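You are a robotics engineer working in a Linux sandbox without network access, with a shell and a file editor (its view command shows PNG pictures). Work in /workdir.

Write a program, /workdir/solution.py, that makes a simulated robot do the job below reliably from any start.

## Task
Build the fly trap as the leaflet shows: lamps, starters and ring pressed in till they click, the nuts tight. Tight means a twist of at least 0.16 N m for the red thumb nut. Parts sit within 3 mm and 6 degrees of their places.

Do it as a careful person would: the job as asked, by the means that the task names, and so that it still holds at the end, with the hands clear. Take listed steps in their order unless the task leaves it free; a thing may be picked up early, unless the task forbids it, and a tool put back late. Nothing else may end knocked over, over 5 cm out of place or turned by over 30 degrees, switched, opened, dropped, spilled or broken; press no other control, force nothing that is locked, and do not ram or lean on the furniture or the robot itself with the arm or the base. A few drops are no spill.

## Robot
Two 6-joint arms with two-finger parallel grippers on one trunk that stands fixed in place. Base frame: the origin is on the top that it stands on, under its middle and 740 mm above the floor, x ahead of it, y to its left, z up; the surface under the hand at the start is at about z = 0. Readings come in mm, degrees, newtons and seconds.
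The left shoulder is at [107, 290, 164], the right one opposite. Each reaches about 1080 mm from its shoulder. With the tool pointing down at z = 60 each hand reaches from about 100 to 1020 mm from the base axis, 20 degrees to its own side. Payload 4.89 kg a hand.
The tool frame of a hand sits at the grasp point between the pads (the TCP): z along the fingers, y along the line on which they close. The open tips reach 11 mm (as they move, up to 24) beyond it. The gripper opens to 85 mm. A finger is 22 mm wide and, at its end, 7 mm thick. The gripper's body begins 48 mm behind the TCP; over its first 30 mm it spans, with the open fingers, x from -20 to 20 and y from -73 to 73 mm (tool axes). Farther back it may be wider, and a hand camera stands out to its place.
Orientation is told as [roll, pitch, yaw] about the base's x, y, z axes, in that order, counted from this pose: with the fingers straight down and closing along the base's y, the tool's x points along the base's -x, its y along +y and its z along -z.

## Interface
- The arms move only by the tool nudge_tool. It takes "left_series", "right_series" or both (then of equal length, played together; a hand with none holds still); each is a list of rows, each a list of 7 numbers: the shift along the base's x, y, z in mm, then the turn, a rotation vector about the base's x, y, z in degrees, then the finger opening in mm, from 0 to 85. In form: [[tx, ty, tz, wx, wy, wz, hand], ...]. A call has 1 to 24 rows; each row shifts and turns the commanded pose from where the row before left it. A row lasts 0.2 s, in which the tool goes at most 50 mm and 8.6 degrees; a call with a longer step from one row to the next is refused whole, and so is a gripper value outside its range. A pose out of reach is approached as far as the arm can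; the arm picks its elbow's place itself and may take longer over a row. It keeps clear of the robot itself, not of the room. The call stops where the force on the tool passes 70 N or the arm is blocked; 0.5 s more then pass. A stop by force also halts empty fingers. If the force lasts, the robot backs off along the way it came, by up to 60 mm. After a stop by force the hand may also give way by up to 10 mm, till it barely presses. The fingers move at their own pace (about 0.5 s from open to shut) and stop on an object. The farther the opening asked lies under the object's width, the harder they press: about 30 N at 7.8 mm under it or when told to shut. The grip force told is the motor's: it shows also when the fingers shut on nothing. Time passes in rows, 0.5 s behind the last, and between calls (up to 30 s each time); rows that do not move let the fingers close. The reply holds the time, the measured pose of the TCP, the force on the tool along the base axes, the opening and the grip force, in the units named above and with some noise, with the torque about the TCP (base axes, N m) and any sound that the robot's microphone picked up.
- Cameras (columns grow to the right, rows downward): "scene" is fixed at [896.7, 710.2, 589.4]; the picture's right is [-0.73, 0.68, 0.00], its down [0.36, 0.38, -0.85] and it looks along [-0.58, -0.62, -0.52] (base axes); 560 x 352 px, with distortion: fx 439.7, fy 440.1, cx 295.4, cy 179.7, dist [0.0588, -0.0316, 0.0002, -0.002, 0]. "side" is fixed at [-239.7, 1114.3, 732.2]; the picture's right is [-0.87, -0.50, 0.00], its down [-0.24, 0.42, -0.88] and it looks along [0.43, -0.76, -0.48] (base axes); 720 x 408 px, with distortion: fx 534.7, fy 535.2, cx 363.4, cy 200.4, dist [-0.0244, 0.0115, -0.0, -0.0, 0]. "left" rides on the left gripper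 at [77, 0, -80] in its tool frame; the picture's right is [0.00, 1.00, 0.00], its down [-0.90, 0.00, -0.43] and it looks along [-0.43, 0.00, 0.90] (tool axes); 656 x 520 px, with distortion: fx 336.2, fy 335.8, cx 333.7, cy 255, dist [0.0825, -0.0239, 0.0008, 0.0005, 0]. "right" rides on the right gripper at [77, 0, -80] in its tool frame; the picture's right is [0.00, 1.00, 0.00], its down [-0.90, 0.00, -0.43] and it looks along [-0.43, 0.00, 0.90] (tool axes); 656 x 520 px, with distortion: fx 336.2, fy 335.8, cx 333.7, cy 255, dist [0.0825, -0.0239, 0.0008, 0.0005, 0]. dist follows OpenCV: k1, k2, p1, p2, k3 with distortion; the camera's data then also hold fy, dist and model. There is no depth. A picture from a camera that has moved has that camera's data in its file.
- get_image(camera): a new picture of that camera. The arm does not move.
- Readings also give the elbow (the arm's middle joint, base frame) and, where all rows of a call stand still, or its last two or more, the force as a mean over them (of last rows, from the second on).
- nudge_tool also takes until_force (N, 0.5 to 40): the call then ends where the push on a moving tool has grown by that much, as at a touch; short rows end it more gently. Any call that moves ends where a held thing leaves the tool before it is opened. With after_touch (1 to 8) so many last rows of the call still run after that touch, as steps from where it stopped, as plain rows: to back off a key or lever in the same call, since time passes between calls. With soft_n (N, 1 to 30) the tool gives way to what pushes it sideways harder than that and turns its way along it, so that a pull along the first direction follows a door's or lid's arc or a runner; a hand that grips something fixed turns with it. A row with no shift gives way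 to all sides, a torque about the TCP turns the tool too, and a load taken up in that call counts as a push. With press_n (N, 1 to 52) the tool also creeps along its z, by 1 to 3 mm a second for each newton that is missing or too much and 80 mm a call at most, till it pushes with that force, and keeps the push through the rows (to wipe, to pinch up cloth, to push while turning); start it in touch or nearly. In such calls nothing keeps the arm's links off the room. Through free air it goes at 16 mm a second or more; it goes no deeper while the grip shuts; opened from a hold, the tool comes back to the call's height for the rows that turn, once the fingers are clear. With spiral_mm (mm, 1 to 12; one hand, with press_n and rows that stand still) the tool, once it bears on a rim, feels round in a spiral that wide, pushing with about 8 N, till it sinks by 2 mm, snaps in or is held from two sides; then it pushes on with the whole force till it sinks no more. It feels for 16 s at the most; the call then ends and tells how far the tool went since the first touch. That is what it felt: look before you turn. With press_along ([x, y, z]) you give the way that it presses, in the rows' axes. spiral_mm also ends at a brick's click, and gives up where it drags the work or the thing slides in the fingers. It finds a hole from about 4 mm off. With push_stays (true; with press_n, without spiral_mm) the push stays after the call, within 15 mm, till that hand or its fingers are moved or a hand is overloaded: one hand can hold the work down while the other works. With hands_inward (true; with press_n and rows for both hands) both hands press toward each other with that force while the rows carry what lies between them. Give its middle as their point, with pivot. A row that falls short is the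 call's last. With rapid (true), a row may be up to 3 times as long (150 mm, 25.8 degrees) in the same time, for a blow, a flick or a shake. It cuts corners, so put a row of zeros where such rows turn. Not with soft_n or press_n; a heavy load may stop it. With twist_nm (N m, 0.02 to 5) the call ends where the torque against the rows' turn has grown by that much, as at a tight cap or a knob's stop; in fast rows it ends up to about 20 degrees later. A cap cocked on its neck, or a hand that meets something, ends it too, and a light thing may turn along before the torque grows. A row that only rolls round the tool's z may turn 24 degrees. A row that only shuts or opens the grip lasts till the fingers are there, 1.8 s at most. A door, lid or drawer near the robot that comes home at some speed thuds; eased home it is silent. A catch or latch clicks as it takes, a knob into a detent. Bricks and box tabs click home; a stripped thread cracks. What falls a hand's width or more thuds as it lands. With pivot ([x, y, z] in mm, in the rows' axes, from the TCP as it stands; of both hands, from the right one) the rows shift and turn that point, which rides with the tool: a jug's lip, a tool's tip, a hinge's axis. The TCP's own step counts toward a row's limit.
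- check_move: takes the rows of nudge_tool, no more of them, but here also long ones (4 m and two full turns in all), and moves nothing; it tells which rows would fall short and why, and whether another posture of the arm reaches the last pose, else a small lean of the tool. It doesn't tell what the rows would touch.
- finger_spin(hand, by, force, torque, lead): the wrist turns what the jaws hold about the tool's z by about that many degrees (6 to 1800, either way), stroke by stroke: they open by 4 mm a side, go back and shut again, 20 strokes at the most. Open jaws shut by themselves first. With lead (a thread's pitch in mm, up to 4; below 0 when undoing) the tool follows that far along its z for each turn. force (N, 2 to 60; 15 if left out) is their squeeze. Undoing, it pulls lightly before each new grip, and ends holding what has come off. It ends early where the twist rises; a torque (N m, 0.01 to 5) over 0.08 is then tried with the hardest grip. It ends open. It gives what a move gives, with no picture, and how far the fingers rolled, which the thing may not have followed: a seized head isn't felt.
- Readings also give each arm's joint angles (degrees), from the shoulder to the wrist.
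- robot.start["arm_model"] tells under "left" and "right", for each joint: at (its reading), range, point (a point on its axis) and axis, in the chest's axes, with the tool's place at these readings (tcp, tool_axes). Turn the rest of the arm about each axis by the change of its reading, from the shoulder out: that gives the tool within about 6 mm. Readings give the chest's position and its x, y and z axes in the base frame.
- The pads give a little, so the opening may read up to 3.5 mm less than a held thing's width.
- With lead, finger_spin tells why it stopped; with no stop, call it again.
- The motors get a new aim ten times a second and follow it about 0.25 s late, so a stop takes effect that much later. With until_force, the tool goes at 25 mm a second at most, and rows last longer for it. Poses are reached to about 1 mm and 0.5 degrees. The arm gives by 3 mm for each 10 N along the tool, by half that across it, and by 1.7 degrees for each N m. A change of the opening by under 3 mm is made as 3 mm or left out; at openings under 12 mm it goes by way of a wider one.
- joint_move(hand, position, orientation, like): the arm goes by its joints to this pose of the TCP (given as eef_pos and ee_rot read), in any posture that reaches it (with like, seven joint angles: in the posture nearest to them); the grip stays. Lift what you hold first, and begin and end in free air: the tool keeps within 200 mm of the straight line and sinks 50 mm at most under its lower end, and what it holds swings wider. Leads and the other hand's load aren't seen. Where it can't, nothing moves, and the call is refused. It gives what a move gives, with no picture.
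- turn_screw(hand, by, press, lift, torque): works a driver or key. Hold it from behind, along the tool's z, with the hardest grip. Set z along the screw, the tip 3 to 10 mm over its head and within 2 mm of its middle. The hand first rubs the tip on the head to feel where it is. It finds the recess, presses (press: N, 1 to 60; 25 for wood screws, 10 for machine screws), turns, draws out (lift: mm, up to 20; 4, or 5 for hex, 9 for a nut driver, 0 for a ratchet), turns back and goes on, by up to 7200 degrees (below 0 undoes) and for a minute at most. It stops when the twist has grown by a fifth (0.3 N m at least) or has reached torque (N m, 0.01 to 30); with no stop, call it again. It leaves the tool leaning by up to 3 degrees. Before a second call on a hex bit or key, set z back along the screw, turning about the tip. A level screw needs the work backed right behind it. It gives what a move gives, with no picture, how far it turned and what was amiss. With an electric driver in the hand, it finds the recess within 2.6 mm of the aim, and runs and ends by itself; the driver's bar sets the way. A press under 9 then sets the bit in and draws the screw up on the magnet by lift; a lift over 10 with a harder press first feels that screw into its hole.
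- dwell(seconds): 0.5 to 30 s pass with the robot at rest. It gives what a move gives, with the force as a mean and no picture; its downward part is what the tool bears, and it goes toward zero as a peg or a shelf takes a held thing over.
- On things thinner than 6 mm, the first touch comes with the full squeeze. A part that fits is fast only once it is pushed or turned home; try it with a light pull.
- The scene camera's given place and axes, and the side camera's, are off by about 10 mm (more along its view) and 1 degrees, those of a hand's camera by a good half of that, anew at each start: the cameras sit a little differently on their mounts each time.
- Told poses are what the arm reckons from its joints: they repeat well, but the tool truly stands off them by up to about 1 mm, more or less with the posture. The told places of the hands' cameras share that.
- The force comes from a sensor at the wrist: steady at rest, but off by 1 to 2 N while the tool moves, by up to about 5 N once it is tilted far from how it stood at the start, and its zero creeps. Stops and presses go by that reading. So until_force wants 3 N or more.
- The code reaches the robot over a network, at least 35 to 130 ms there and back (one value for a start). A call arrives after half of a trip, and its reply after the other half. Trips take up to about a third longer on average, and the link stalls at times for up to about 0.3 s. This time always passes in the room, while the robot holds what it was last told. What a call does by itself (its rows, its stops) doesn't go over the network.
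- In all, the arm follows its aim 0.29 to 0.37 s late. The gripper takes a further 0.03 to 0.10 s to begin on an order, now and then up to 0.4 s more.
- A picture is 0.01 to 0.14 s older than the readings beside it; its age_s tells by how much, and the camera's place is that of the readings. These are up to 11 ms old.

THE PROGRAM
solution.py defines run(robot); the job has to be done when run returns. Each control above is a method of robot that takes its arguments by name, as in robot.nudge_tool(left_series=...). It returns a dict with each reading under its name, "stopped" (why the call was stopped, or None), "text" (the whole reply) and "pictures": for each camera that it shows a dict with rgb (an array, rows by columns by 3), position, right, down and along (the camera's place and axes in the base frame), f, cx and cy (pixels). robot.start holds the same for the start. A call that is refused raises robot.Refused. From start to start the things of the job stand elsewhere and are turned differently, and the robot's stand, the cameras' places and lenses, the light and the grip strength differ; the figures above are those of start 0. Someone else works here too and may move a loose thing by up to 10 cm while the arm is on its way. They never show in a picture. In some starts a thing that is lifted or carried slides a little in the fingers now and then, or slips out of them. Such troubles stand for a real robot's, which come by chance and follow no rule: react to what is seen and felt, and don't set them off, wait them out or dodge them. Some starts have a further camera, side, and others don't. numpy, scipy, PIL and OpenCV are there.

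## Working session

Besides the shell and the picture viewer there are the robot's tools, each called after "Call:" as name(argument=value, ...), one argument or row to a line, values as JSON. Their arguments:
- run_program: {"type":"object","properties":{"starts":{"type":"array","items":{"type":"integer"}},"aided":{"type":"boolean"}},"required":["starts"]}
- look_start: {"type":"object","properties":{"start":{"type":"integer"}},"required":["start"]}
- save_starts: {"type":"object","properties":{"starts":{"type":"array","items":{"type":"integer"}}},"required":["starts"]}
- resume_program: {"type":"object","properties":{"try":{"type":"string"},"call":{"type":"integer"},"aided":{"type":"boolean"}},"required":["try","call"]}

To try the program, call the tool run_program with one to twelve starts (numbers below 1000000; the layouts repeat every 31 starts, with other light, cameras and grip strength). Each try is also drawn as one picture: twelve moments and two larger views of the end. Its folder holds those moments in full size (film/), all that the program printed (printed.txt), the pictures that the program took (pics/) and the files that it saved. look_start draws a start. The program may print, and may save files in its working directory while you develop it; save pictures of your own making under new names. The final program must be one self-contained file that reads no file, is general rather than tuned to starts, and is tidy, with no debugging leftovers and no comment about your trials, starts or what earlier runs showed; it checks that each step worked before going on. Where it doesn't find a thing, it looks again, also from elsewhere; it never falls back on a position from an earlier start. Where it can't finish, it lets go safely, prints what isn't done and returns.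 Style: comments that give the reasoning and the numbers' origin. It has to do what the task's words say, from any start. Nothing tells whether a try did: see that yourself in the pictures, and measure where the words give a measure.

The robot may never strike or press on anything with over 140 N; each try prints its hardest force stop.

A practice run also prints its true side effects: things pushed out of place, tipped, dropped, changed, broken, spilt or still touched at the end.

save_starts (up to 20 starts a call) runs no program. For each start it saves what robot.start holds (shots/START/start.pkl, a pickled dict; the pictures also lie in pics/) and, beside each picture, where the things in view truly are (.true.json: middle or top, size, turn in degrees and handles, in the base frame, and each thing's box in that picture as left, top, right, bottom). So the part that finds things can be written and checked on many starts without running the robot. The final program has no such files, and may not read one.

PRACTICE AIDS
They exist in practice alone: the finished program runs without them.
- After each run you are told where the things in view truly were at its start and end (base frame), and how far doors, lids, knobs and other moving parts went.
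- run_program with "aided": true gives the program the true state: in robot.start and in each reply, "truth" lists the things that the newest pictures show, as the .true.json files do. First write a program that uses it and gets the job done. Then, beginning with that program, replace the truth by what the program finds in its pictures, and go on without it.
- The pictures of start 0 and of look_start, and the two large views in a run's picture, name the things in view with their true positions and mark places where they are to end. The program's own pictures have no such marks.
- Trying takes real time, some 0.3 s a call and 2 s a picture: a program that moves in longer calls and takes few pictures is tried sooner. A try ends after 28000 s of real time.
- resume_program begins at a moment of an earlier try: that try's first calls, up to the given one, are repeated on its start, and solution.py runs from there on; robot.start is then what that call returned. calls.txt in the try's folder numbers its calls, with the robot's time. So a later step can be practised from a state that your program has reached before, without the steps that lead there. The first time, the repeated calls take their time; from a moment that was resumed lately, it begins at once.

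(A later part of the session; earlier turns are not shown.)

```bash
cd /workdir; cat src/a_geometry.py src/c_shapes.py src/d_body.py
```

```text
import itertools
import math

import cv2
import numpy as np
from scipy.ndimage import maximum_filter
from scipy.optimize import least_squares
from scipy.spatial.transform import Rotation

# ----------------------------------------------------------------------------
# Poses (4 x 4 matrices, mm and degrees) and boxes
# ----------------------------------------------------------------------------
X, Y, Z = np.eye(3)
inv = np.linalg.inv
norm = np.linalg.norm


def frame(position=(0, 0, 0), axes=None):
    pose = np.eye(4)
    pose[:3, 3] = position
    if axes is not None:
        pose[:3, :3] = axes
    return pose


def shift(x=0.0, y=0.0, z=0.0):
    return frame((x, y, z))


def turn(x=0.0, y=0.0, z=0.0):
    """Pose turned by this rotation vector."""
    return frame(axes=cv2.Rodrigues(np.radians([x, y, z], dtype=float))[0])


def displaced(values):
    """Pose from three shifts and a rotation vector."""
    return shift(*values[:3]) @ turn(*values[3:6])


def apply(pose, points):
    return np.asarray(points, float) @ pose[:3, :3].T + pose[:3, 3]


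def unit(vectors):
    return vectors / np.maximum(norm(vectors, axis=-1, keepdims=True), 1e-9)


def rotation_between(start, end):
    """Rotation vector, in the outer frame, that turns one pose into another."""
    return Rotation.from_matrix(end[:3, :3] @ start[:3, :3].T).as_rotvec(degrees=True)


def heading(vector):
    return math.degrees(math.atan2(vector[1], vector[0]))


def angle_between(a, b):
    return math.degrees(math.acos(np.clip(unit(a) @ unit(b), -1, 1)))


def wrap(angle, period=360.0):
    return (angle + period / 2) % period - period / 2


CORNERS = np.array(list(itertools.product((-1, 1), repeat=3)), float)


class Boxes:
    """Oriented boxes, for both collision and line-of-sight tests."""

    def __init__(self, middles=(), halves=(), axes=None):
        self.middles = np.reshape(middles, (-1, 3)).astype(float)
        self.halves = np.reshape(halves, (-1, 3)).astype(float)
        self.axes = np.tile(np.eye(3), (len(self), 1, 1)) if axes is None else axes

    @staticmethod
    def spanning(*spans):
        """From (x0, x1, y0, y1, z0, z1) rows."""
        spans = np.reshape(spans, (-1, 3, 2)).astype(float)
        return Boxes(spans.mean(2), abs(spans[..., 1] - spans[..., 0]) / 2)

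    def __len__(self):
        return len(self.middles)

    def __add__(self, other):
        return Boxes(np.vstack([self.middles, other.middles]), np.vstack([self.halves, other.halves]),
                     np.vstack([self.axes, other.axes]))

    def __getitem__(self, which):
        return Boxes(self.middles[which], self.halves[which], self.axes[which].reshape(-1, 3, 3))

    def at(self, pose):
        return Boxes(apply(pose, self.middles), self.halves, pose[:3, :3] @ self.axes)

    def grown(self, margin):
        return Boxes(self.middles, np.maximum(self.halves + margin, 0.05), self.axes)

    def corners(self):
        local = CORNERS[None] * self.halves[:, None]
        return (local @ self.axes.transpose(0, 2, 1) + self.middles[:, None]).reshape(-1, 3)

    def local(self, points):
        return (points[None] - self.middles[:, None]) @ self.axes

    def hide(self, eye, points, beyond=1.0):
        """[box, point]: the box cuts the line of sight (slab test), up to `beyond` times its length."""
        start = self.local(eye[None])
        way = self.local(points) - start
        way = np.where(abs(way) < 1e-9, 1e-9, way)
        one, two = (-self.halves[:, None] - start) / way, (self.halves[:, None] - start) / way
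        enter, leave = np.minimum(one, two).max(2), np.maximum(one, two).min(2)
        return (enter < leave) & (enter < beyond) & (leave > 0)

    def gap_to_balls(self, balls):
        """Least distance to balls given as (x, y, z, radius) rows."""
        if not len(self) or not len(balls):
            return math.inf
        outside = abs(self.local(balls[:, :3])) - self.halves[:, None]
        return (norm(np.maximum(outside, 0), axis=2) + np.minimum(outside.max(2), 0) - balls[:, 3]).min()

    def gap(self, other, care=40.0):
        """Least gap to other boxes along the 15 separating axes; at most `care`."""
        if not len(self) or not len(other):
            return care
        i, j = np.nonzero(norm(np.maximum(abs(other.local(self.middles)) - other.halves[:, None], 0), axis=2).T
                          < norm(self.halves, axis=1)[:, None] + care)
        if not len(i):
            return care
        a, b = self.axes[i].transpose(0, 2, 1), other.axes[j].transpose(0, 2, 1)
        crossed = np.cross(a[:, :, None], b[:, None]).reshape(-1, 9, 3)
        crossed = np.where(norm(crossed, axis=2, keepdims=True) > 1e-3, unit(crossed), a[:, :1])
        tried = np.concatenate([a, b, crossed], axis=1)
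        apart = abs(tried @ (self.middles[i] - other.middles[j])[..., None])
        apart -= abs(tried @ self.axes[i]) @ self.halves[i][..., None]
        apart -= abs(tried @ other.axes[j]) @ other.halves[j][..., None]
        return min(care, apart.max(1).min())
# ----------------------------------------------------------------------------
# The kit. All sizes were measured on it with the calibrated hand cameras.
# Each part's frame has z up as it stands in the trap, and the origin under its middle.
# The base's x points from the tray's opening to the card, its y along the long side.
# ----------------------------------------------------------------------------
DECK = 45.0
ROD_TOP = 170.0
RODS = [(x, y) for x in (53.0, -53.0) for y in (93.0, -93.0)]
SOCKET_X, LAMP_Y, STARTER_Y, SLOT_X = -8.0, 26.8, 66.0, 27.9
WOOD = (0.6, 0.0, -0.6, 0)


def base_shape():
    marks = [rectangle(8.8, 3.0, DECK, -34.0, (k - 3.5) * 11.73, 2.9) for k in range(8)]    # vents
    marks += [rectangle(7.05, 8.95, DECK, SOCKET_X, y) for y in (LAMP_Y, -LAMP_Y)]
    marks += [circle(11.5, DECK, SOCKET_X, y) for y in (STARTER_Y, -STARTER_Y)]
    marks += [rectangle(10.4, 10.4, DECK, x, y) for x, y in RODS]
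    marks += [rectangle(1.5, 65.7, DECK, SLOT_X)]
    pieces = [Mark(mark, DARK, [0]) for mark in marks] + [Hull(block(70, 110, 27, DECK, 2), BRIGHT, [0])]
    pieces += [Hull(lathe((3, ROD_TOP - 14), (3, ROD_TOP), x=x, y=y), GREY, range(5)) for x, y in RODS]
    rods = [(x - 3, x + 3, y - 3, y + 3, DECK, ROD_TOP) for x, y in RODS]
    return Shape(pieces, Boxes.spanning((-70, 70, -110, 110, 0, DECK), *rods))


def tray_shape():
    box = np.vstack([rectangle(39.2, 43.8, 0.3, radius=4), rectangle(40, 45.1, 17, radius=4)])
    return Shape([Hull(box, ORANGE, [0]), Hull(block(12.8, 6.7, 0.5, 19.7, 1.5, x=-52.8), ORANGE, [1])],
                 Boxes.spanning((-40, 40, -45, 45, 0, 17), (-66, -40, -7, 7, 0, 20)))


def lamp_shape():
    tubes = [Hull(lathe((6, 27.3), (6, 96), (4.2, 100.5), (2.1, 102), y=y), BLUE, [2]) for y in (7.4, -7.4)]
    return Shape([Hull(block(6.7, 8.6, 0, 9.5, 0.7), GREY, [0]), Hull(block(9.2, 18, 9.5, 27.3, 2.5), GREY, [1])]
                 + tubes, Boxes.spanning((-6.5, 6.5, -8.5, 8.5, 0, 9.5), (-9.5, 9.5, -18, 18, 9.5, 27.3),
                                         (-6, 6, -13.4, 13.4, 27.3, 102)))


def starter_shape():
    return Shape([Hull(lathe((9, 0), (10.55, 1.5), (10.55, 34.5), (9, 36)), GREEN, [0])],
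                 Boxes.spanning((-10.5, 10.5, -10.5, 10.5, 0, 36)))


def ring_shape():
    angles = np.radians(np.arange(-50, 231, 4))
    line = np.c_[np.zeros(len(angles)), 13.9 * np.cos(angles), 33 + 13.9 * np.sin(angles)]
    return Shape([Hull(lathe((3.7, 0), (5, 2.5), (5, 13.8)), DARK, [0]),
                  Hull(lathe((8.8, 13.8), (8.8, 18.2)), DARK, [1]), Tube(line, 3.3, DARK, [2])],
                 Boxes.spanning((-5, 5, -5, 5, 0, 13.8), (-8, 8, -8, 8, 13.8, 18.2), (-3.3, 3.3, -16, 16, 19.5, 50)))


def nut_shape():
    bore = (-1.0, 0.0, 0.0, 0)
    return Shape([Hull(lathe((7.5, 0), (11.8, 4), (11.8, 13.9), (10.7, 15)), RED, [0]), Mark(circle(3.3, 15), bore, [0]),
                  Mark(circle(3.3, 0)[::-1], bore, [0])], Boxes.spanning((-11, 11, -11, 11, 0, 15)))


def post_shape():
    side = np.array([[10, -9.5, 0], [10, -2.65, 0], [6, -2.65, 0], [6, 2.65, 0], [10, 2.65, 0], [10, 9.5, 0]])
    section = np.vstack([apply(turn(z=90 * k), side) for k in range(4)])
    ends = [Mark(section + 112 * Z, GREY, [0]), Mark(circle(3.4, 112), DARK, [0]),
            Mark(section[::-1], GREY, [0]), Mark(circle(3.4, 0)[::-1], DARK, [0])]
    return Shape(ends + [Hull(block(9.9, 9.9, 0, 112), GREY, [0])], Boxes.spanning((-10, 10, -10, 10, 0, 112)))


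def panel_shape(thickness, width, height, tint):
    return Shape([Hull(block(thickness / 2, width / 2, 0, height), tint, [0])],
                 Boxes.spanning((-thickness / 2, thickness / 2, -width / 2, width / 2, 0, height)))


def roof_shape():
    pieces = [Hull(block(71.8, 111.8, 0, 4), GREY, [0]), Mark(circle(5.4, 23), DARK, [0, 1])]
    pieces += [Mark(circle(3.5, 4, x, y), DARK, [0]) for x, y in RODS]
    return Shape(pieces, Boxes.spanning((-72, 72, -112, 112, 0, 4), (-22, 22, -60, 60, 4, 23)))


def board_shape(half_x, half_y, height):
    return Shape([Hull(block(half_x, half_y, 0, height, 2), WOOD, [0])],
                 Boxes.spanning((-half_x, half_x, -half_y, half_y, 0, height)))


def easel_shape():
    """The leaflet, 425 x 297 mm, leans back by 30 degrees; its stand fills the room behind.
    Only its lowest 40 mm are looked for, since the rest smears on a map of the table."""
    lean = shift(-11, 0, 5) @ turn(y=30)
    face = Boxes.spanning((-1, 8, -213, 213, -5, 40), (-1, 60, -213, 213, 40, 298)).at(lean)
    return Shape([Hull(apply(lean, block(0.5, 212.5, 0, 40)), BRIGHT, [0, 2])],
                 face + Boxes.spanning((55, 190, -213, 213, 0, 110)))


SHAPES = {
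    "base": base_shape(), "tray": tray_shape(), "lamp": lamp_shape(), "starter": starter_shape(),
    "card": panel_shape(3, 130, 105, YELLOW), "post": post_shape(),
    "wide grille": panel_shape(4, 172, 106, DARK), "narrow grille": panel_shape(4, 92, 106, DARK),
    "roof": roof_shape(), "nut": nut_shape(), "ring": ring_shape(),
    "panel board": board_shape(67.5, 117.6, 22), "post board": board_shape(24.5, 124.4, 17),
    "block": board_shape(19.5, 19.5, 20), "easel": easel_shape(),
}
# The two racks: a board, and where the parts stand in it.
RACKS = {
    "panel rack": [("panel board", shift()), ("card", shift(-18, 0, 6)), ("narrow grille", shift(-54, 61, 6)),
                   ("narrow grille", shift(-54, -61, 6)), ("wide grille", shift(18, 0, 6)),
                   ("wide grille", shift(54, 0, 6))],
    "post rack": [("post board", shift())] + [("post", shift(0, y, 16)) for y in (2, 38, 74, 110)],
}


def rack_shape(kind, tell_tales):
    """A full rack. The board looks the same turned half round; the tell-tale marks on its load don't."""
    board = SHAPES[RACKS[kind][0][0]]
    return Shape(board.pieces + tell_tales, sum((SHAPES[part].boxes.at(pose) for part, pose in RACKS[kind]), Boxes()))


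SHAPES["panel rack"] = rack_shape("panel rack", [Hull(block(1.5, 65, 60, 111, x=-18), YELLOW, range(6))])
SHAPES["post rack"] = rack_shape("post rack", [Mark(rectangle(8, 9, 16, y=y), DARK, [0]) for y in (-35, -95)]
                                 + [Mark(circle(3.4, 128, y=y), DARK, range(5)) for y in (2, 38, 74, 110)])


class Thing:
    """A part or a piece of furniture. `on_base` is its pose in the base's frame once it is built in,
    and `rested` the pose from which it was last picked up."""

    def __init__(self, kind, pose):
        self.kind, self.shape, self.pose = kind, SHAPES[kind], pose
        self.on_base = self.rested = None

    def boxes(self):
        return self.shape.boxes.at(self.pose)

    def middle(self):
        corners = self.shape.boxes.corners()
        return apply(self.pose, (corners.min(0) + corners.max(0)) / 2)
# ----------------------------------------------------------------------------
# The robot's body. Link lengths and joint ranges come from robot.start["arm_model"],
# the gripper's outline from pictures of one hand taken by the other.
# ----------------------------------------------------------------------------
DOWN = np.diag([-1.0, 1.0, -1.0, 1.0])                      # the tool at roll, pitch, yaw 0
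MOUNT = shift(77, 0, -80) @ turn(y=-25.5) @ turn(z=90)      # a hand camera's nominal pose in the tool frame
UPPER_ARM, FOREARM, SIDE_STEP, WRIST_LINK, WRIST_TO_TCP = 425.0, 392.0, 134.0, 100.0, 242.0
# A few degrees inside the true ranges; the fifth joint also stays 25 degrees from its singular ends.
JOINT_LOW = np.array([-165, -90, 10, -60, 25, -170.0])
JOINT_HIGH = np.array([165, 108, 160, 268, 155, 170.0])
# The camera mast between the arms leans back by 13 degrees, and may bear a head.
MAST = (Boxes.spanning((-105, 48, -48, 48, 0, 125), (-200, -40, -70, 70, 760, 900))
        + Boxes.spanning((-22, 22, -22, 22, 0, 760)).at(shift(-5, 0, 110) @ turn(y=-13)))
TABLE_NEAR, TABLE_FAR, TABLE_WIDTH = -50.0, 750.0, 1300.0


def tip_reach(opening):
    """How far the fingertips stand beyond the TCP: they swing on 57.5 mm links, from 11 mm open to 24 mm shut."""
    return math.sqrt(57.5 ** 2 - (opening / 2 - 5.65) ** 2) - 33.1


def finger_boxes(opening):
    tip, inner = tip_reach(opening), opening / 2
    return Boxes.spanning(*[(-11, 11, s * inner, s * (inner + 13.5), tip - 38, tip) for s in (1, -1)])


def hand_boxes(opening):
    """The gripper behind its fingers: linkage, palm, body, and (last) the camera and the box opposite it."""
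    tip, inner = tip_reach(opening), opening / 2
    linkage = [(-19, 19, s * inner, s * (inner + wide), tip - back, tip - front)
               for s in (1, -1) for wide, front, back in ((29, 38, 55), (42, 55, 72))]
    return Boxes.spanning(*linkage, (-20, 20, -73, 73, -100, -48), (-38, 38, -38, 38, -165, -95),
                          (-62, -20, -19, 19, -120, -74), (30, 106, -19, 19, -130, -74))


def pads_shape(opening):
    """The two finger pads as the hand's own camera sees them; their front corners are cut off by 3 mm."""
    tip, inner = tip_reach(opening), opening / 2
    side = [(11, tip - 37.5), (11, tip - 3.5), (10, tip - 1), (7.5, tip)]
    pads = [Hull([(a * x, s * y, z) for x, z in side for a in (1, -1) for y in (inner, inner + 7)], GREY, [k])
            for k, s in enumerate((1, -1))]
    spans = [(-11, 11, s * inner, s * (inner + 7), tip - 38, tip) for s in (1, -1)]
    spans += [(-10, 10, s * (inner + 7), s * (inner + 14), tip - 38, tip - 3) for s in (1, -1)]
    return Shape(pads, Boxes.spanning(*spans) + hand_boxes(opening)[:4])


def balls_along(start, end, radius):
    count = 2 + int(norm(end - start) / (0.7 * radius))
    return np.c_[np.linspace(start, end, count), np.full(count, radius)]


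class Posture:
    """An arm at given joint angles. `sign` is 1 for the left arm and -1 for its mirror image on the right."""

    def __init__(self, sign, joints):
        self.sign, self.joints = sign, np.array(joints, float)
        pan, shoulder, elbow, wrist, bend, roll = self.joints
        swing = turn(z=-sign * pan)
        ahead, inward = swing[:3, 0], -sign * swing[:3, 1]
        pitched = swing @ turn(y=shoulder + elbow - wrist)
        self.tool = pitched @ turn(x=sign * (bend - 90)) @ turn(z=sign * roll) @ DOWN

        def leaning(angle):
            return math.sin(math.radians(angle)) * ahead + math.cos(math.radians(angle)) * Z

        root = np.array([60.0, 420.0 * sign, 164.0])
        knee = root + UPPER_ARM * leaning(shoulder)
        end = knee + FOREARM * leaning(shoulder + elbow)
        link, point = pitched[:3, 0], self.tool[:3, 2]
        centre = end + SIDE_STEP * inward + WRIST_LINK * link
        self.tool[:3, 3] = centre + WRIST_TO_TCP * point
        # Column, shoulder and upper arm; elbow and forearm; the three wrist housings.
        self.links = [(root - 150 * Z, root + 10 * Z, 66), (root, root + 145 * inward, 62),
                      (root + 138 * inward, knee + 138 * inward, 52),
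                      (knee + 145 * inward, knee + 10 * inward, 60), (knee + 7 * inward, end + 7 * inward, 42),
                      (end - 10 * inward, end + SIDE_STEP * inward, 43),
                      (end + SIDE_STEP * inward - 20 * link, centre, 43), (centre - 20 * point, centre + 90 * point, 43)]

    @staticmethod
    def reaching(sign, tool):
        """The elbow-up posture with the tool at this pose, or None."""
        wrist = tool[:3, 3] - WRIST_TO_TCP * tool[:3, 2] - [60.0, 420.0 * sign, 164.0]
        radius = math.hypot(wrist[0], wrist[1])
        if radius < SIDE_STEP + 25:
            return None
        swing = heading(wrist) + sign * math.degrees(math.asin(SIDE_STEP / radius))
        rest = turn(z=-swing) @ tool @ DOWN
        pitch = math.atan2(rest[0, 2], rest[2, 2])
        bend = -math.degrees(math.asin(np.clip(rest[1, 2], -1, 1)))
        roll = math.degrees(math.atan2(rest[1, 0], rest[1, 1]))
        out = math.sqrt(radius ** 2 - SIDE_STEP ** 2) - WRIST_LINK * math.cos(pitch)
        up = wrist[2] + WRIST_LINK * math.sin(pitch)
        cosine = (out ** 2 + up ** 2 - UPPER_ARM ** 2 - FOREARM ** 2) / (2 * UPPER_ARM * FOREARM)
        if abs(cosine) >= 1:
            return None
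        elbow = math.acos(cosine)
        shoulder = math.atan2(out, up) - math.atan2(FOREARM * math.sin(elbow), UPPER_ARM + FOREARM * cosine)
        joints = np.array([wrap(-sign * swing), *np.degrees([shoulder, elbow, shoulder + elbow - pitch]),
                           90 + sign * bend, sign * roll])
        return Posture(sign, joints) if ((joints > JOINT_LOW) & (joints < JOINT_HIGH)).all() else None

    def balls(self, first=0, last=8):
        return np.vstack([balls_along(*link) for link in self.links[first:last]])

    def boxes(self):
        """The links as boxes, to tell what they hide from a camera."""
        starts, ends, radii = (np.array(column, float) for column in zip(*self.links))
        along = unit(ends - starts)
        across = unit(np.cross(along, [0.48, 0.6, 0.64]))
        return Boxes((starts + ends) / 2, np.c_[radii, radii, norm(ends - starts, axis=1) / 2 + radii],
                     np.stack([across, np.cross(along, across), along], axis=2))


def ball_gap(one, two):
    return (norm(one[:, None, :3] - two[None, :, :3], axis=2) - one[:, None, 3] - two[None, :, 3]).min()
```

```bash
cd /workdir; cat src/e_arms.py src/f_paths.py
```

```text
# ----------------------------------------------------------------------------
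# Moving one arm
# ----------------------------------------------------------------------------
FAST = 46.0             # mm a row, just under the 50 that a row may go
DEGREES_PER_MM = 0.175  # a row of 46 mm may turn by 8 degrees, just under the limit of 8.6
MOST_ROWS = 24


class Trouble(Exception):
    """A step did not go as meant. Whoever catches it looks again and tries anew."""


class NoWay(Trouble):
    """An arm can't get to where it should be; nothing was touched."""


class Gone(Trouble):
    """A thing is not where it was thought to be: it was moved, or it slipped out of the fingers."""

    def __init__(self, thing, why):
        super().__init__(f"the {thing.kind} {why}")
        self.thing = thing


class Lost(Exception):
    """Trying again won't help."""


def step_between(start, end):
    """Shift and rotation vector from one pose to another, as a row wants them."""
    return np.r_[end[:3, 3] - start[:3, 3], rotation_between(start, end)]


def stepped(pose, step):
    return frame(pose[:3, 3] + step[:3], turn(*step[3:])[:3, :3] @ pose[:3, :3])


def effort(start, end):
    """Length of a move in mm, where a turn counts as the shift that takes as long."""
    step = step_between(start, end)
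    return max(norm(step[:3]), norm(step[3:]) / DEGREES_PER_MM)


def straight(start, end, spacing):
    step = step_between(start, end)
    return [stepped(start, part * step) for part in np.linspace(0, 1, 2 + int(effort(start, end) / spacing))]


def resampled(poses, pace):
    """Poses at most `pace` apart along a path. Long rows start and end gently, or the lagging arm cuts corners."""
    ends = np.r_[0, np.cumsum([effort(a, b) + 1e-6 for a, b in zip(poses, poses[1:])])]
    for count in itertools.count(math.ceil(ends[-1] / pace)):
        rank = np.minimum(np.arange(count), np.arange(count)[::-1])
        shares = np.minimum(1, (rank + 0.7) / 1.7) if pace > 10 else np.ones(count)
        if shares.sum() * pace >= ends[-1]:
            break
    places = np.interp(np.cumsum(shares) / shares.sum() * ends[-1], ends, np.arange(len(poses)))
    before = np.minimum(places.astype(int), len(poses) - 2)
    return [stepped(poses[k], (place - k) * step_between(poses[k], poses[k + 1])) for k, place in zip(before, places)]


class Arm:
    """One arm with its gripper and camera. `tool` is its measured pose, and `aim` the pose that rows start from."""

    def __init__(self, robot, name, sign):
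        self.robot, self.name, self.sign = robot, name, sign
        self.other = None
        self.camera_fix = np.zeros(6)       # how the camera truly sits on its mount
        self.held = self.hold = None        # the thing in the fingers, and how it was taken
        self.grip = None                    # its pose in the tool frame
        self.sounds = ""
        self.read(robot.start)
        self.aim, self.asked = self.tool, self.opening

    def read(self, reply):
        def told(what):
            return np.array(reply[f"{self.name}_{what}"], float)

        self.tool = frame(told("eef_pos"), Rotation.from_euler("xyz", told("ee_rot"), degrees=True).as_matrix()) @ DOWN
        self.opening = float(np.clip(told("opening"), 0, 85))
        self.force = told("mean force" if f"{self.name}_mean force" in reply else "ft_force")
        self.torque = told("wrist_torque")
        self.posture = Posture(self.sign, np.delete(told("joint angles"), 2))    # the third reading is a dummy
        if self.held:
            self.held.pose = self.tool @ self.grip

    def call(self, control, **arguments):
        try:
            reply = getattr(self.robot, control)(**arguments)
        except self.robot.Refused as refusal:
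            raise Trouble(f"{control} was refused: {refusal}") from refusal
        self.read(reply)
        self.other.read(reply)
        self.sounds += reply["text"]
        return reply

    def nudge(self, steps, **options):
        """Plays these steps; returns why the call was stopped, or None."""
        rows = [[float(value) for value in (*step, self.asked)] for step in steps]
        stopped = self.call("nudge_tool", **{f"{self.name}_series": rows}, **options)["stopped"]
        for step in steps:
            self.aim = stepped(self.aim, step)
        # The joints stick, and scatter the tool by half a millimetre about its aim. Making up for all of that
        # in the next move would double the scatter, so only a part of it is believed.
        lost = stopped or effort(self.aim, self.tool) > 5
        self.aim = stepped(self.aim, (1.0 if lost else 0.3) * step_between(self.aim, self.tool))
        if self.held and self.opening < 0.3 * self.hold.width:
            thing, self.held = self.held, None
            raise Gone(thing, "slipped out of the fingers")
        return stopped

    def follow(self, legs, pace=FAST, **options):
        """Runs along paths of poses, with a short rest between them; returns why it was stopped, or None."""
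        steps = []
        for leg in legs:
            poses = [leg[0]] + resampled(leg, pace)
            steps += [np.zeros(6)] * bool(steps) + [step_between(a, b) for a, b in zip(poses, poses[1:])]
        for part in np.array_split(steps, math.ceil(len(steps) / MOST_ROWS)):
            stopped = self.nudge(part, **options)
            if stopped:
                return stopped
        return None

    def glide(self, goal, pace=20.0):
        """Goes straight through free air."""
        stopped = self.follow([[self.aim, goal]], pace)
        if stopped:
            raise Trouble(f"the {self.name} arm was {stopped}")

    def feel(self, goal, force, pace):
        """Goes straight until the push has grown by `force`; tells whether it did."""
        return bool(self.follow([[self.aim, goal]], pace, until_force=force))

    def open_to(self, opening):
        self.asked = float(np.clip(opening, 0, 85))
        self.nudge([np.zeros(6)])

    def body(self, opening=None):
        """The hand and what it holds, in the tool frame."""
        opening = self.opening if opening is None else opening
        boxes = finger_boxes(opening) + hand_boxes(opening)
        return boxes + self.held.shape.boxes.at(self.grip) if self.held else boxes

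    def travelling_body(self):
        """Empty fingers go to the opening asked within a move's first rows."""
        return self.body(None if self.held else self.asked)

    def look(self):
        self.nudge(np.zeros((2, 6)))    # after a move the arm creeps on for most of a second
        picture = self.robot.get_image(camera=self.name)["pictures"][self.name]
        # The camera's told axes are steadier than the tool's angles, which come rounded to 0.1 degree.
        axes = Rotation.from_matrix(np.column_stack([picture[key] for key in ("right", "down", "along")]))
        tool = frame(self.tool[:3, 3], axes.as_matrix() @ MOUNT[:3, :3].T)
        shot = Shot(picture, tool @ MOUNT @ displaced(self.camera_fix), tool, self.opening)
        shot.arm = self
        # What the robot itself hides; the camera's own box is the hand's last.
        shot.robot = (self.posture.boxes()[:5] + self.other.posture.boxes()
                      + (finger_boxes(self.opening) + hand_boxes(self.opening)[:-1]).at(tool)
                      + (finger_boxes(self.other.opening) + hand_boxes(self.other.opening)).at(self.other.tool))
        return shot

    def tool_for_eye(self, eye):
        return eye @ inv(MOUNT @ displaced(self.camera_fix))
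# ----------------------------------------------------------------------------
# Finding a way. The robot keeps clear of itself but not of the room, so every path is checked here first.
# ----------------------------------------------------------------------------
TRAVEL_GAP = 14.0   # mm kept in fast moves, which lag and cut corners by several mm
LINK_GAP = 8.0      # mm more for the arms' links, whose outlines are only roughly known


class Space:
    """What an arm must keep clear of: these boxes, and the other arm in a given posture."""

    def __init__(self, boxes, other_posture, other_body=None):
        self.fixed = boxes
        # Without a body, the other arm is taken to give way, and only its column counts.
        self.balls = other_posture.balls(0, 1 if other_body is None else 8)
        self.hand = Boxes() if other_body is None else other_body.at(other_posture.tool)

    def gap(self, posture, body, enough=40.0):
        """The least gap of an arm whose hand and load are `body`, looked for up to `enough`."""
        if posture is None:
            return -math.inf
        hand, links = body.at(posture.tool), posture.balls(1)
        rough = min(self.fixed.gap_to_balls(links), self.hand.gap_to_balls(links), ball_gap(links, self.balls),
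                    hand.gap_to_balls(self.balls), hand.gap_to_balls(posture.balls(0, 6)),
                    ball_gap(posture.balls(5), posture.balls(0, 3)) + LINK_GAP)
        return min(rough - LINK_GAP, hand.gap(self.fixed + self.hand, enough))

    def least_gap(self, sign, poses, body, enough=40.0, give_up=0.0):
        """The least gap along a path of tool poses; a jump in the joints counts as no way at all."""
        least, last = enough, None
        for pose in poses:
            posture = Posture.reaching(sign, pose)
            if posture is None or (last is not None and abs(posture.joints - last.joints).max() > 30):
                return -math.inf
            least, last = min(least, self.gap(posture, body, enough)), posture
            if least < give_up:
                break
        return least


def swung(start, end):
    """Tool poses along the straight line between two postures' joint angles."""
    count = 2 + int((abs(end.joints - start.joints) * [1, 1, 0.8, 0.5, 0.5, 0.4]).max() / 2.5)
    return [Posture(start.sign, joints).tool for joints in np.linspace(start.joints, end.joints, count)]


def raised(posture, height):
    """The posture with the tool lifted straight up to this height, or as near to it as the arm reaches."""
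    for lift in np.arange(height - posture.tool[2, 3], 10, -40):
        higher = Posture.reaching(posture.sign, shift(z=lift) @ posture.tool)
        if higher:
            return higher
    return posture


def find_way(space, start, end, body):
    """Legs of tool poses from one posture to another, or None. It tries the direct way, then ways over the
    top of everything, then detours through postures picked at random."""
    def leg(a, b, poses):
        # Near its ends a way may be as tight as those ends are.
        need = min(TRAVEL_GAP, tightest if a is start or b is end else TRAVEL_GAP)
        return poses if space.least_gap(start.sign, poses, body, need + 1, need) >= need else None

    def upright_leg(a, b):
        return [] if a is b else leg(a, b, straight(a.tool, b.tool, 20))

    def across(a, b):
        return leg(a, b, straight(a.tool, b.tool, 25)) or leg(a, b, swung(a, b))

    tightest = max(1.0, min(space.gap(start, body), space.gap(end, body)) - 1.5)
    if tightest >= TRAVEL_GAP - 1.5 or effort(start.tool, end.tool) < 60:
        direct = across(start, end)
        if direct:
            return [direct]
    ups, downs = [(start, [])], [(end, [])]
    for height in (240, 310, 390, 480):
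        up, down = raised(start, height), raised(end, height)
        rise, sink = upright_leg(start, up), upright_leg(down, end)
        ups += [(up, rise)] * bool(rise)
        downs += [(down, sink)] * bool(sink)
        middle = rise is not None and sink is not None and across(up, down)
        if middle:
            return [poses for poses in (rise, middle, sink) if poses]
    chance = np.random.default_rng(0)
    for attempt in range(80):
        (up, rise), (down, sink) = ups[chance.integers(len(ups))], downs[chance.integers(len(downs))]
        joints = (up.joints + down.joints) / 2 + chance.normal(0, 0.5 + attempt / 60, 6) * [35, 25, 25, 25, 15, 40]
        via = Posture.reaching(start.sign, Posture(start.sign, np.clip(joints, JOINT_LOW + 1, JOINT_HIGH - 1)).tool)
        if space.gap(via, body) >= TRAVEL_GAP:
            there = leg(up, via, swung(up, via))
            onward = there and leg(via, down, swung(via, down))
            if onward:
                return [poses for poses in (rise, there, onward, sink) if poses]
    return None


def parking_places(arm):
    """Postures with the hand high and hanging down, those that point outward and ahead first."""
    places = []
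    for pan in (-10, 15, -35, -60, 45, -90, 75, -120, -150, 105, 135):
        for shoulder, elbow in ((-20, 95), (-35, 115), (5, 70)):
            roll = np.clip(arm.posture.joints[5], -100, 100)
            places.append(Posture(arm.sign, [pan, shoulder, elbow, shoulder + elbow, 90, roll]))
    return places


class Workshop:
    """Both arms and all that is known to stand on the table."""

    def __init__(self, robot):
        self.left, self.right = Arm(robot, "left", 1), Arm(robot, "right", -1)
        self.left.other, self.right.other = self.right, self.left
        self.arms = [self.left, self.right]
        self.things, self.base = [], None
        # Until they are seen, the wall is taken to be as near as the right arm's foot allows,
        # and all room up to the height of the trap and of the leaflet counts as taken.
        self.wall = -505.0
        self.unseen = Boxes.spanning(*[(x, 800, -800, 800, 0, z) for x, z in ((245, 130), (290, 180), (560, 270))])

    def table(self):
        return TABLE_NEAR, TABLE_FAR, self.wall, self.wall + TABLE_WIDTH

    def standing(self, but=()):
        return [thing for thing in self.things if thing not in (self.left.held, self.right.held, *but)]

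    def boxes(self, but=(), top=0.0):
        room = Boxes.spanning((-900, 1200, -900, 900, -60, top), (-900, 1500, -1200, self.wall, 0, 1500))
        return sum((thing.boxes() for thing in self.standing(but)), room + MAST + self.unseen)

    def blinds(self, but=()):
        return sum((thing.boxes() for thing in self.things if thing not in but), Boxes())

    def space(self, arm, but=(), other_gives_way=False, top=0.0):
        return Space(self.boxes(but, top), arm.other.posture, None if other_gives_way else arm.other.body())

    def way(self, arm, goal, other_posture):
        """Legs to a posture while the other arm stands like that, or None."""
        space, body = Space(self.boxes(), other_posture, arm.other.body()), arm.travelling_body()
        return space.gap(goal, body) > 0 and find_way(space, arm.posture, goal, body) or None

    def go(self, arm, goal):
        """Travels with the other arm where it is; tells whether there was a way."""
        if effort(arm.tool, goal.tool) < 3:
            return True
        legs = self.way(arm, goal, arm.other.posture)
        if not legs:
            return False
        legs[0][0] = arm.aim
        stopped = arm.follow(legs)
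        if stopped or effort(arm.tool, goal.tool) > 15:
            raise Trouble(f"the {arm.name} arm did not arrive ({stopped})")
        return True

    def parkings(self, arm, postures, body):
        """Where the other arm can wait while this one takes these postures."""
        other, boxes = arm.other, self.boxes()
        spaces = [Space(boxes, posture, body) for posture in postures]
        for place in parking_places(other):
            if all(space.gap(place, other.body()) > 18 for space in spaces):
                yield place

    def travel(self, arm, tool, then=()):
        """Brings the tool to a pose. The other arm gives way if need be, also for the poses that come next."""
        postures = [Posture.reaching(arm.sign, pose) for pose in (tool, *then)]
        if not all(postures):
            raise NoWay(f"out of the {arm.name} arm's reach")
        apart, body = Space(Boxes(), arm.other.posture, arm.other.body()), arm.travelling_body()
        if all(apart.gap(posture, body) > TRAVEL_GAP for posture in postures) and self.go(arm, postures[0]):
            return
        for parked in (False, True):    # the arm may itself bar the other's way out
            if parked and not self.park(arm):
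                break
            for place in itertools.islice(self.parkings(arm, postures, body), 6):
                if self.way(arm, postures[0], place) and self.go(arm.other, place) and self.go(arm, postures[0]):
                    return
        raise NoWay(f"no way for the {arm.name} arm")

    def park(self, arm):
        free = (place for place in parking_places(arm) if self.space(arm).gap(place, arm.body()) > 18)
        return any(self.go(arm, place) for place in itertools.islice(free, 8))
```

```bash
cd /workdir; cat src/g_finding.py src/h_survey.py
```

```text
# ----------------------------------------------------------------------------
# Finding things: colour on a map of the table gives a guess, the edges give the pose
# ----------------------------------------------------------------------------
# Hue range (degrees) and saturation range of each material, once the table has been balanced to grey.
COLOURS = {"red": (-12, 10, 0.35, 1), "orange": (13, 26, 0.55, 1), "wood": (26, 38, 0.3, 0.8),
           "green": (120, 165, 0.25, 1), "blue": (218, 250, 0.14, 1), "cream": (5, 55, 0.06, 0.2)}
STANDING = np.eye(4)


def lying(tilt, at, height):
    """A part on its side, tipped by `tilt`, with the point `at` mm up its axis this high over the origin."""
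    return shift(z=height) @ turn(y=tilt) @ shift(z=-at)


# Colour, the pieces of the shape that have it, and the ways in which the thing rests on the table.
LOOKS = {
    "base": ("cream", [17], [STANDING]), "roof": ("cream", [0], [STANDING]), "easel": ("cream", [0], [STANDING]),
    "panel rack": ("wood", [0], [STANDING]), "post rack": ("wood", [0], [STANDING]), "block": ("wood", [0], [STANDING]),
    "tray": ("orange", [0, 1], [STANDING]), "nut": ("red", [0], [STANDING, lying(90, 7.5, 11.6)]),
    "lamp": ("blue", [2, 3], [lying(93, 64, 7.6)]), "starter": ("green", [0], [lying(90, 18, 10.5), STANDING]),
    "ring": ("dark", [0, 1, 2], [lying(101.5, 33, 5.8)]),
}


def covered(shot, boxes):
    """Mask of the picture's pixels that these boxes cover."""
    mask = np.zeros((shot.height, shot.width), np.uint8)
    lattice = np.array(list(itertools.product(np.linspace(-1, 1, 4), repeat=3)))
    seen = boxes.at(inv(shot.eye))
    for middle, half, axes in zip(seen.middles, seen.halves, seen.axes):
        points = (lattice * half) @ axes.T + middle
        points = points[points[:, 2] > 8]
        if len(points) > 2:
            cv2.fillConvexPoly(mask, cv2.convexHull(np.rint(shot.pixels(points)).astype(np.int32)), 1)
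    return mask > 0


def colour_votes(shot, colour):
    """For each pixel: 1 where it has this colour, -1 on the bare table, 0 on anything else."""
    hue, saturation, value = cv2.split(cv2.cvtColor(cv2.GaussianBlur(shot.rgb, (0, 0), 0.7), cv2.COLOR_RGB2HSV))
    if colour == "dark":
        has = (value < 0.55) & (saturation < 0.3)
    else:
        first, last, least, most = COLOURS[colour]
        has = ((hue - first) % 360 < last - first) & (saturation > least) & (saturation <= most)
        has &= value > (0.85 if colour == "cream" else 0.2)
    return np.where(has, 1, np.where((saturation < 0.1) & (value > 0.6), -1, 0)).astype(np.float32)


def vote_map(shots, colour, blinds, xs, ys, level):
    """The shots' votes on a grid at this height. Steep views weigh most, as tall things smear in flat ones."""
    grid = np.stack([*np.meshgrid(xs, ys, indexing="ij"), np.full((len(xs), len(ys)), level)], -1)
    votes, weights = np.zeros((2, len(xs), len(ys)), np.float32)
    for shot in shots:
        seen = apply(inv(shot.eye), grid)
        pixels = shot.pixels(seen).astype(np.float32)
        free = (~covered(shot, shot.robot + blinds)).astype(np.float32)
        layers = cv2.remap(np.dstack([colour_votes(shot, colour) * free, free]), pixels, None, cv2.INTER_LINEAR)
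        weight = (seen[..., 2] > 20) * ((shot.eye[2, 3] - level) / norm(seen, axis=-1)) ** 6
        votes += layers[..., 0] * weight
        weights += layers[..., 1] * weight
    return votes / np.maximum(weights, 1e-4)


def stencil(pieces, pose, cell, radius):
    """The pieces seen from above: their inside sums to 1, and a rim around them to -0.5."""
    size = math.ceil(radius / cell) + 4
    inside = np.zeros((2 * size + 1, 2 * size + 1), np.uint8)
    for piece in pieces:
        points = piece.line if isinstance(piece, Tube) else piece.points
        spots = np.rint((apply(pose, points)[:, 1::-1] / cell + size) * 16).astype(np.int32)
        if isinstance(piece, Tube):
            cv2.polylines(inside, [spots], True, 1, max(1, round(1.6 * piece.radius / cell)), shift=4)
        else:
            cv2.fillConvexPoly(inside, cv2.convexHull(spots), 1, shift=4)
    rim = cv2.dilate(inside, np.ones((7, 7), np.uint8)) - inside
    return (inside / inside.sum() - 0.5 * rim / rim.sum()).astype(np.float32)


def guesses(kind, shots, blinds, area):
    """Poses at which the colour's outline fits the kind, best first, with the grid's cell and angle step."""
    colour, which, rests = LOOKS[kind]
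    pieces = [SHAPES[kind].pieces[k] for k in which]
    found = []
    for rest in rests:
        points = apply(rest, np.vstack([p.line if isinstance(p, Tube) else p.points for p in pieces]))
        radius = norm(points[:, :2], axis=1).max() + 4
        cell = float(np.clip(radius / 24, 1.5, 5))
        step = 360 / (4 * math.ceil(min(radius / cell, 30) / 2.5))
        xs, ys = np.arange(area[0], area[1], cell), np.arange(area[2], area[3], cell)
        votes = vote_map(shots, colour, blinds, xs, ys, 0.25 * points[:, 2].min() + 0.75 * points[:, 2].max())
        angles = np.arange(0, 360, step)
        stencils = [stencil(pieces, turn(z=angle) @ rest, cell, radius) for angle in angles]
        size = len(stencils[0]) // 2
        # Only the patches that have some of the colour are worth matching.
        patches = cv2.dilate((cv2.blur(np.maximum(votes, 0), (4, 4)) > 0.4).astype(np.uint8), np.ones((size, size)))
        padded = np.pad(votes, size)
        for j0, i0, wide, high, _ in cv2.connectedComponentsWithStats(patches)[2][1:]:
            patch = padded[i0:i0 + high + 2 * size, j0:j0 + wide + 2 * size]
            scores = np.array([cv2.matchTemplate(patch, s, cv2.TM_CCORR) for s in stencils])
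            peaks = scores == maximum_filter(scores, (int(70 / step) | 1, size | 1, size | 1), mode="wrap")
            found += [(scores[k, i, j], shift(xs[i0 + i], ys[j0 + j]) @ turn(z=angles[k]) @ rest, cell, step)
                      for k, i, j in np.argwhere(peaks & (scores > 0.55))]
    return sorted(found, key=lambda guess: -guess[0])


def moved_about(pivot, values):
    return frame(pivot) @ displaced(values) @ frame(-pivot)


def fit_resting(thing, shots, blinds, reach=0.0, angle=0.0, sigma=None):
    """Fits a thing that lies or stands where it is thought to, within `reach` mm and `angle` degrees, as the first
    shot sees it. The others may differ by 1 mm, as the two arms do. It moves the thing there and returns the fit."""
    def job(k, shot):
        def place(values):
            slack = values[3 + 3 * k:6 + 3 * k] if k else np.zeros(3)
            return seen @ moved_about(middle + slack, values) @ frame(slack) @ pose

        seen = inv(shot.eye)
        return shot, thing.shape, place, (shot.robot + blinds).at(seen)

    pose, middle = thing.pose, thing.middle()
    sweep = {k: (span, span / steps) for k, span, steps in ((0, reach, 8), (1, reach, 8), (5, angle, 5)) if span}
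    sigma = sigma or (10 + reach, 10 + reach, 0.4, 0.15, 0.15, 10 + angle)
    fit = Fit([job(k, shot) for k, shot in enumerate(shots)], [*sigma] + [0.8] * (3 * len(shots) - 3), sweep)
    thing.pose = moved_about(middle, fit.values) @ pose
    return fit


def best_views(thing, shots, blinds, count):
    """The shots that show most of the thing, and largest."""
    def worth(shot):
        points = thing.boxes().grown(-2).corners()
        points = points[points[:, 2] >= np.median(points[:, 2])]
        free = shot.inside(shot.project(points), 3) & ~(shot.robot + blinds).hide(shot.eye[:3, 3], points).any(0)
        return free.mean() ** 2 / norm(shot.eye[:3, 3] - thing.middle())

    worths = [worth(shot) for shot in shots]
    return [shots[k] for k in np.argsort(worths)[::-1][:count] if worths[k] > 0.3 * max(worths)]


def find(kind, count, shots, known, area, sigma=None):
    """Up to `count` things of this kind in the area that aren't among the known ones."""
    blinds = sum((thing.boxes() for thing in known), Boxes())
    tried = []
    for score, pose, cell, step in guesses(kind, shots, blinds, area)[:6 + 8 * count]:
        thing = Thing(kind, pose)
        views = best_views(thing, shots, blinds, 4 if kind in RACKS else 2)
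        if views:
            fit = fit_resting(thing, views, blinds, 3 * cell, step, sigma)
            if fit.count >= 15 and fit.share > 0.55:
                tried.append((fit.share + 0.3 * score, thing))
    found = []
    for _, thing in sorted(tried, key=lambda entry: -entry[0]):
        if len(found) < count and thing.boxes().gap(sum((other.boxes() for other in found), blinds)) > -4:
            found.append(thing)
    return found
# ----------------------------------------------------------------------------
# The survey of the table, and the cameras' calibration on the base
# ----------------------------------------------------------------------------
# Large things come first: once they are known, they can't be mistaken for the small ones.
KIT = {"roof": 1, "easel": 1, "panel rack": 1, "post rack": 1, "tray": 1, "lamp": 2, "starter": 2, "nut": 4,
       "block": 1, "ring": 1}
UNCALIBRATED = (20, 20, 15, 1.5, 1.5, 15)    # a mount is off by up to 15 mm and 1 degree


def eye_on(target, azimuth, tilt, distance):
    """A camera pose that looks at the target, toward this heading and `tilt` degrees off straight down."""
    return frame(target) @ turn(z=azimuth) @ turn(y=-tilt) @ DOWN @ turn(z=90) @ shift(z=-distance)


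def view(shop, arm, eye):
    """A shot from this camera pose, or None where the arm can't get there."""
    tool = arm.tool_for_eye(eye)
    if shop.space(arm, other_gives_way=True).gap(Posture.reaching(arm.sign, tool), arm.body(85)) < TRAVEL_GAP:
        return None
    if not arm.held:
        arm.asked = 85.0    # open fingers leave the middle of the picture free
    try:
        shop.travel(arm, tool)
    except NoWay:
        return None
    return arm.look()


def measure_table(shop, shot):
    """The table's left edge stands out against the dark floor; the wall runs along its right edge."""
    ys = np.arange(380, 950, 2.0)
    floor = vote_map([shot], "dark", Boxes(), np.arange(60, 460, 8.0), ys, 0).mean(0)
    edge = np.cumsum(floor).argmin()
    if floor[edge:edge + 30].mean() > 0.3:
        shop.wall = min(shop.wall, ys[edge] - TABLE_WIDTH + 12)
        return True
    return False


def calibrate(shop, arm):
    """Finds how the camera sits on its mount. Seen from all round, the base's many edges only stay in one place
    if the mount is right; the hand's own finger pads tie the camera to the tool."""
    base, deck = shop.base, apply(shop.base.pose, (0, 0, DECK))
    shots, sightings = [], []
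    for aside, azimuth, tilt, distance in (((0, 0), 0, 0, 290), ((40, 0), 0, 38, 290), ((0, 0), -75, 20, 290),
                                           ((0, 90), -20, 10, 330), ((0, -90), 20, 20, 330), ((0, 0), 90, 22, 290)):
        target = deck + [aside[0], arm.sign * aside[1], 0]
        shot = view(shop, arm, eye_on(target, arm.sign * azimuth, tilt, distance))
        if shot is None:
            continue
        seen = inv(shot.eye) @ base.pose
        pivot = apply(seen, (0, 0, DECK))
        fit = Fit([(shot, base.shape, lambda v: moved_about(pivot, v) @ seen, shot.robot.at(inv(shot.eye)))],
                  (20, 20, 20, 2, 2, 2), {0: (24, 1.2), 1: (24, 1.2), 2: (20, 4)})
        if fit.share > 0.75:
            shots.append(shot)
            sightings.append(moved_about(pivot, fit.values) @ seen)
    if len(shots) < 4:
        raise Trouble(f"the {arm.name} camera did not see the base often enough to be calibrated")

    def placed(values):
        return moved_about(deck, (*values[6:9], 0, 0, values[9])) @ level

    def seen_in(shot):
        return lambda values: inv(shot.tool @ MOUNT @ displaced(values[:6])) @ placed(values)

    def misfit(values):
        corners = rectangle(60, 100, DECK)
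        return np.ravel([apply(seen_in(s)(values), corners) - apply(seen, corners) for s, seen in zip(shots, sightings)])

    level = shift(*base.pose[:2, 3]) @ turn(z=heading(base.pose[:3, 0]))
    jobs = [(shot, base.shape, seen_in(shot), shot.robot.at(inv(shot.eye))) for shot in shots]
    jobs += [(shot, pads_shape(shot.opening), lambda v: inv(MOUNT @ displaced(v[:6])), Boxes()) for shot in shots[:2]]
    fit = Fit(jobs, (15, 15, 15, 2, 2, 2, 30, 30, 1.0, 5), start=least_squares(misfit, np.zeros(10)).x)
    if min(fit.shares[:len(shots)]) < 0.7:
        raise Trouble(f"the {arm.name} camera's views of the base disagree")
    arm.camera_fix, base.pose = fit.values[:6], placed(fit.values)
    return shots


def lookouts(shop):
    """Camera poses that between them show the whole table, the most telling first.
    The later ones peer in between the arms' feet, and behind the racks and the base."""
    middle = shop.wall + TABLE_WIDTH / 2
    for arm, x, y, azimuth, tilt in (
            (shop.left, 480, middle + 290, 0, 0), (shop.right, 330, middle - 300, 0, 0),
            (shop.left, 200, 250, -60, 0), (shop.right, 200, -250, 60, 0), (shop.left, 620, middle + 100, 0, 20),
            (shop.right, 130, 250, 90, 25), (shop.left, 130, -250, -90, 25), (shop.left, 480, middle + 500, 0, 0),
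            (shop.left, 380, middle - 450, -70, 25), (shop.right, 420, middle - 420, -30, 15),
            (shop.left, 330, middle + 200, -90, 0), (shop.right, 330, middle, 90, 0)):
        yield arm, eye_on((x, y, 0), azimuth, tilt, 500)


def first_look(shop):
    """Measures the table, finds the base and calibrates both cameras; returns all the shots taken."""
    for arm in shop.arms:
        arm.glide(shift(z=max(5.0, 380 - arm.tool[2, 3])) @ arm.tool, FAST)
    shots = []
    for y in (420, 560, 300):
        shots.append(view(shop, shop.left, eye_on((300, y, 0), 0, 0, 540)))
        if shots[-1] and measure_table(shop, shots[-1]):
            break
    middle = shop.wall + TABLE_WIDTH / 2
    for x, y in ((340, 40), (340, 220), (480, 40), (340, -150)):
        shots.append(view(shop, shop.left, eye_on((x, middle + y, 0), 0, 0, 520)))
        found = shots[-1] and find("base", 1, shots[-1:], [], shop.table(), UNCALIBRATED)
        if found:
            shop.base = found[0]
            break
    else:
        raise Trouble("the base is nowhere to be seen")
    shop.things.append(shop.base)
    shots = [shot for shot in shots if shot] + calibrate(shop, shop.left) + calibrate(shop, shop.right)
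    for shot in shots:
        shot.eye = shot.tool @ MOUNT @ displaced(shot.arm.camera_fix)
    return shots


def survey(shop):
    """Finds everything on the table, taking further views for as long as something is missing."""
    shots = first_look(shop)
    missing = dict(KIT)
    for count, (arm, eye) in enumerate(lookouts(shop)):
        shot = view(shop, arm, eye)
        shots += [shot] * bool(shot)
        if count == 0 or not shot:
            continue
        for kind in KIT:
            if missing[kind]:
                found = find(kind, missing[kind], shots, shop.things, shop.table())
                missing[kind] -= len(found)
                for thing in found:
                    shop.things += [Thing(part, thing.pose @ pose) for part, pose in RACKS.get(kind, [(kind, STANDING)])]
        if not any(missing.values()):
            break
    if any(missing[kind] for kind in ("easel", *RACKS)):
        raise Trouble("the racks and the leaflet were not all found, so the arms can't be moved safely")
    shop.unseen = Boxes()


def close_look(shop, points, azimuths, tilts, distances, but=(), arms=None):
    """A shot that shows these points, from the first free one of the viewpoints, or None."""
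    target, blinds = np.mean(points, axis=0), shop.blinds(but).grown(-0.5)
    arms = arms or sorted((arm for arm in shop.arms if not arm.held), key=lambda arm: -arm.sign * target[1])
    ranks = itertools.product(*(enumerate(choices) for choices in (azimuths, tilts, distances)))
    for (_, azimuth), (_, tilt), (_, distance) in sorted(ranks, key=lambda trio: sum(rank for rank, _ in trio)):
        eye = eye_on(target, azimuth, tilt, distance)
        if blinds.hide(eye[:3, 3], points).any(0).mean() < 0.2:
            for arm in arms:
                shot = view(shop, arm, eye)
                if shot and shot.robot.hide(shot.eye[:3, 3], points).any(0).mean() < 0.2:
                    return shot
    return None
```

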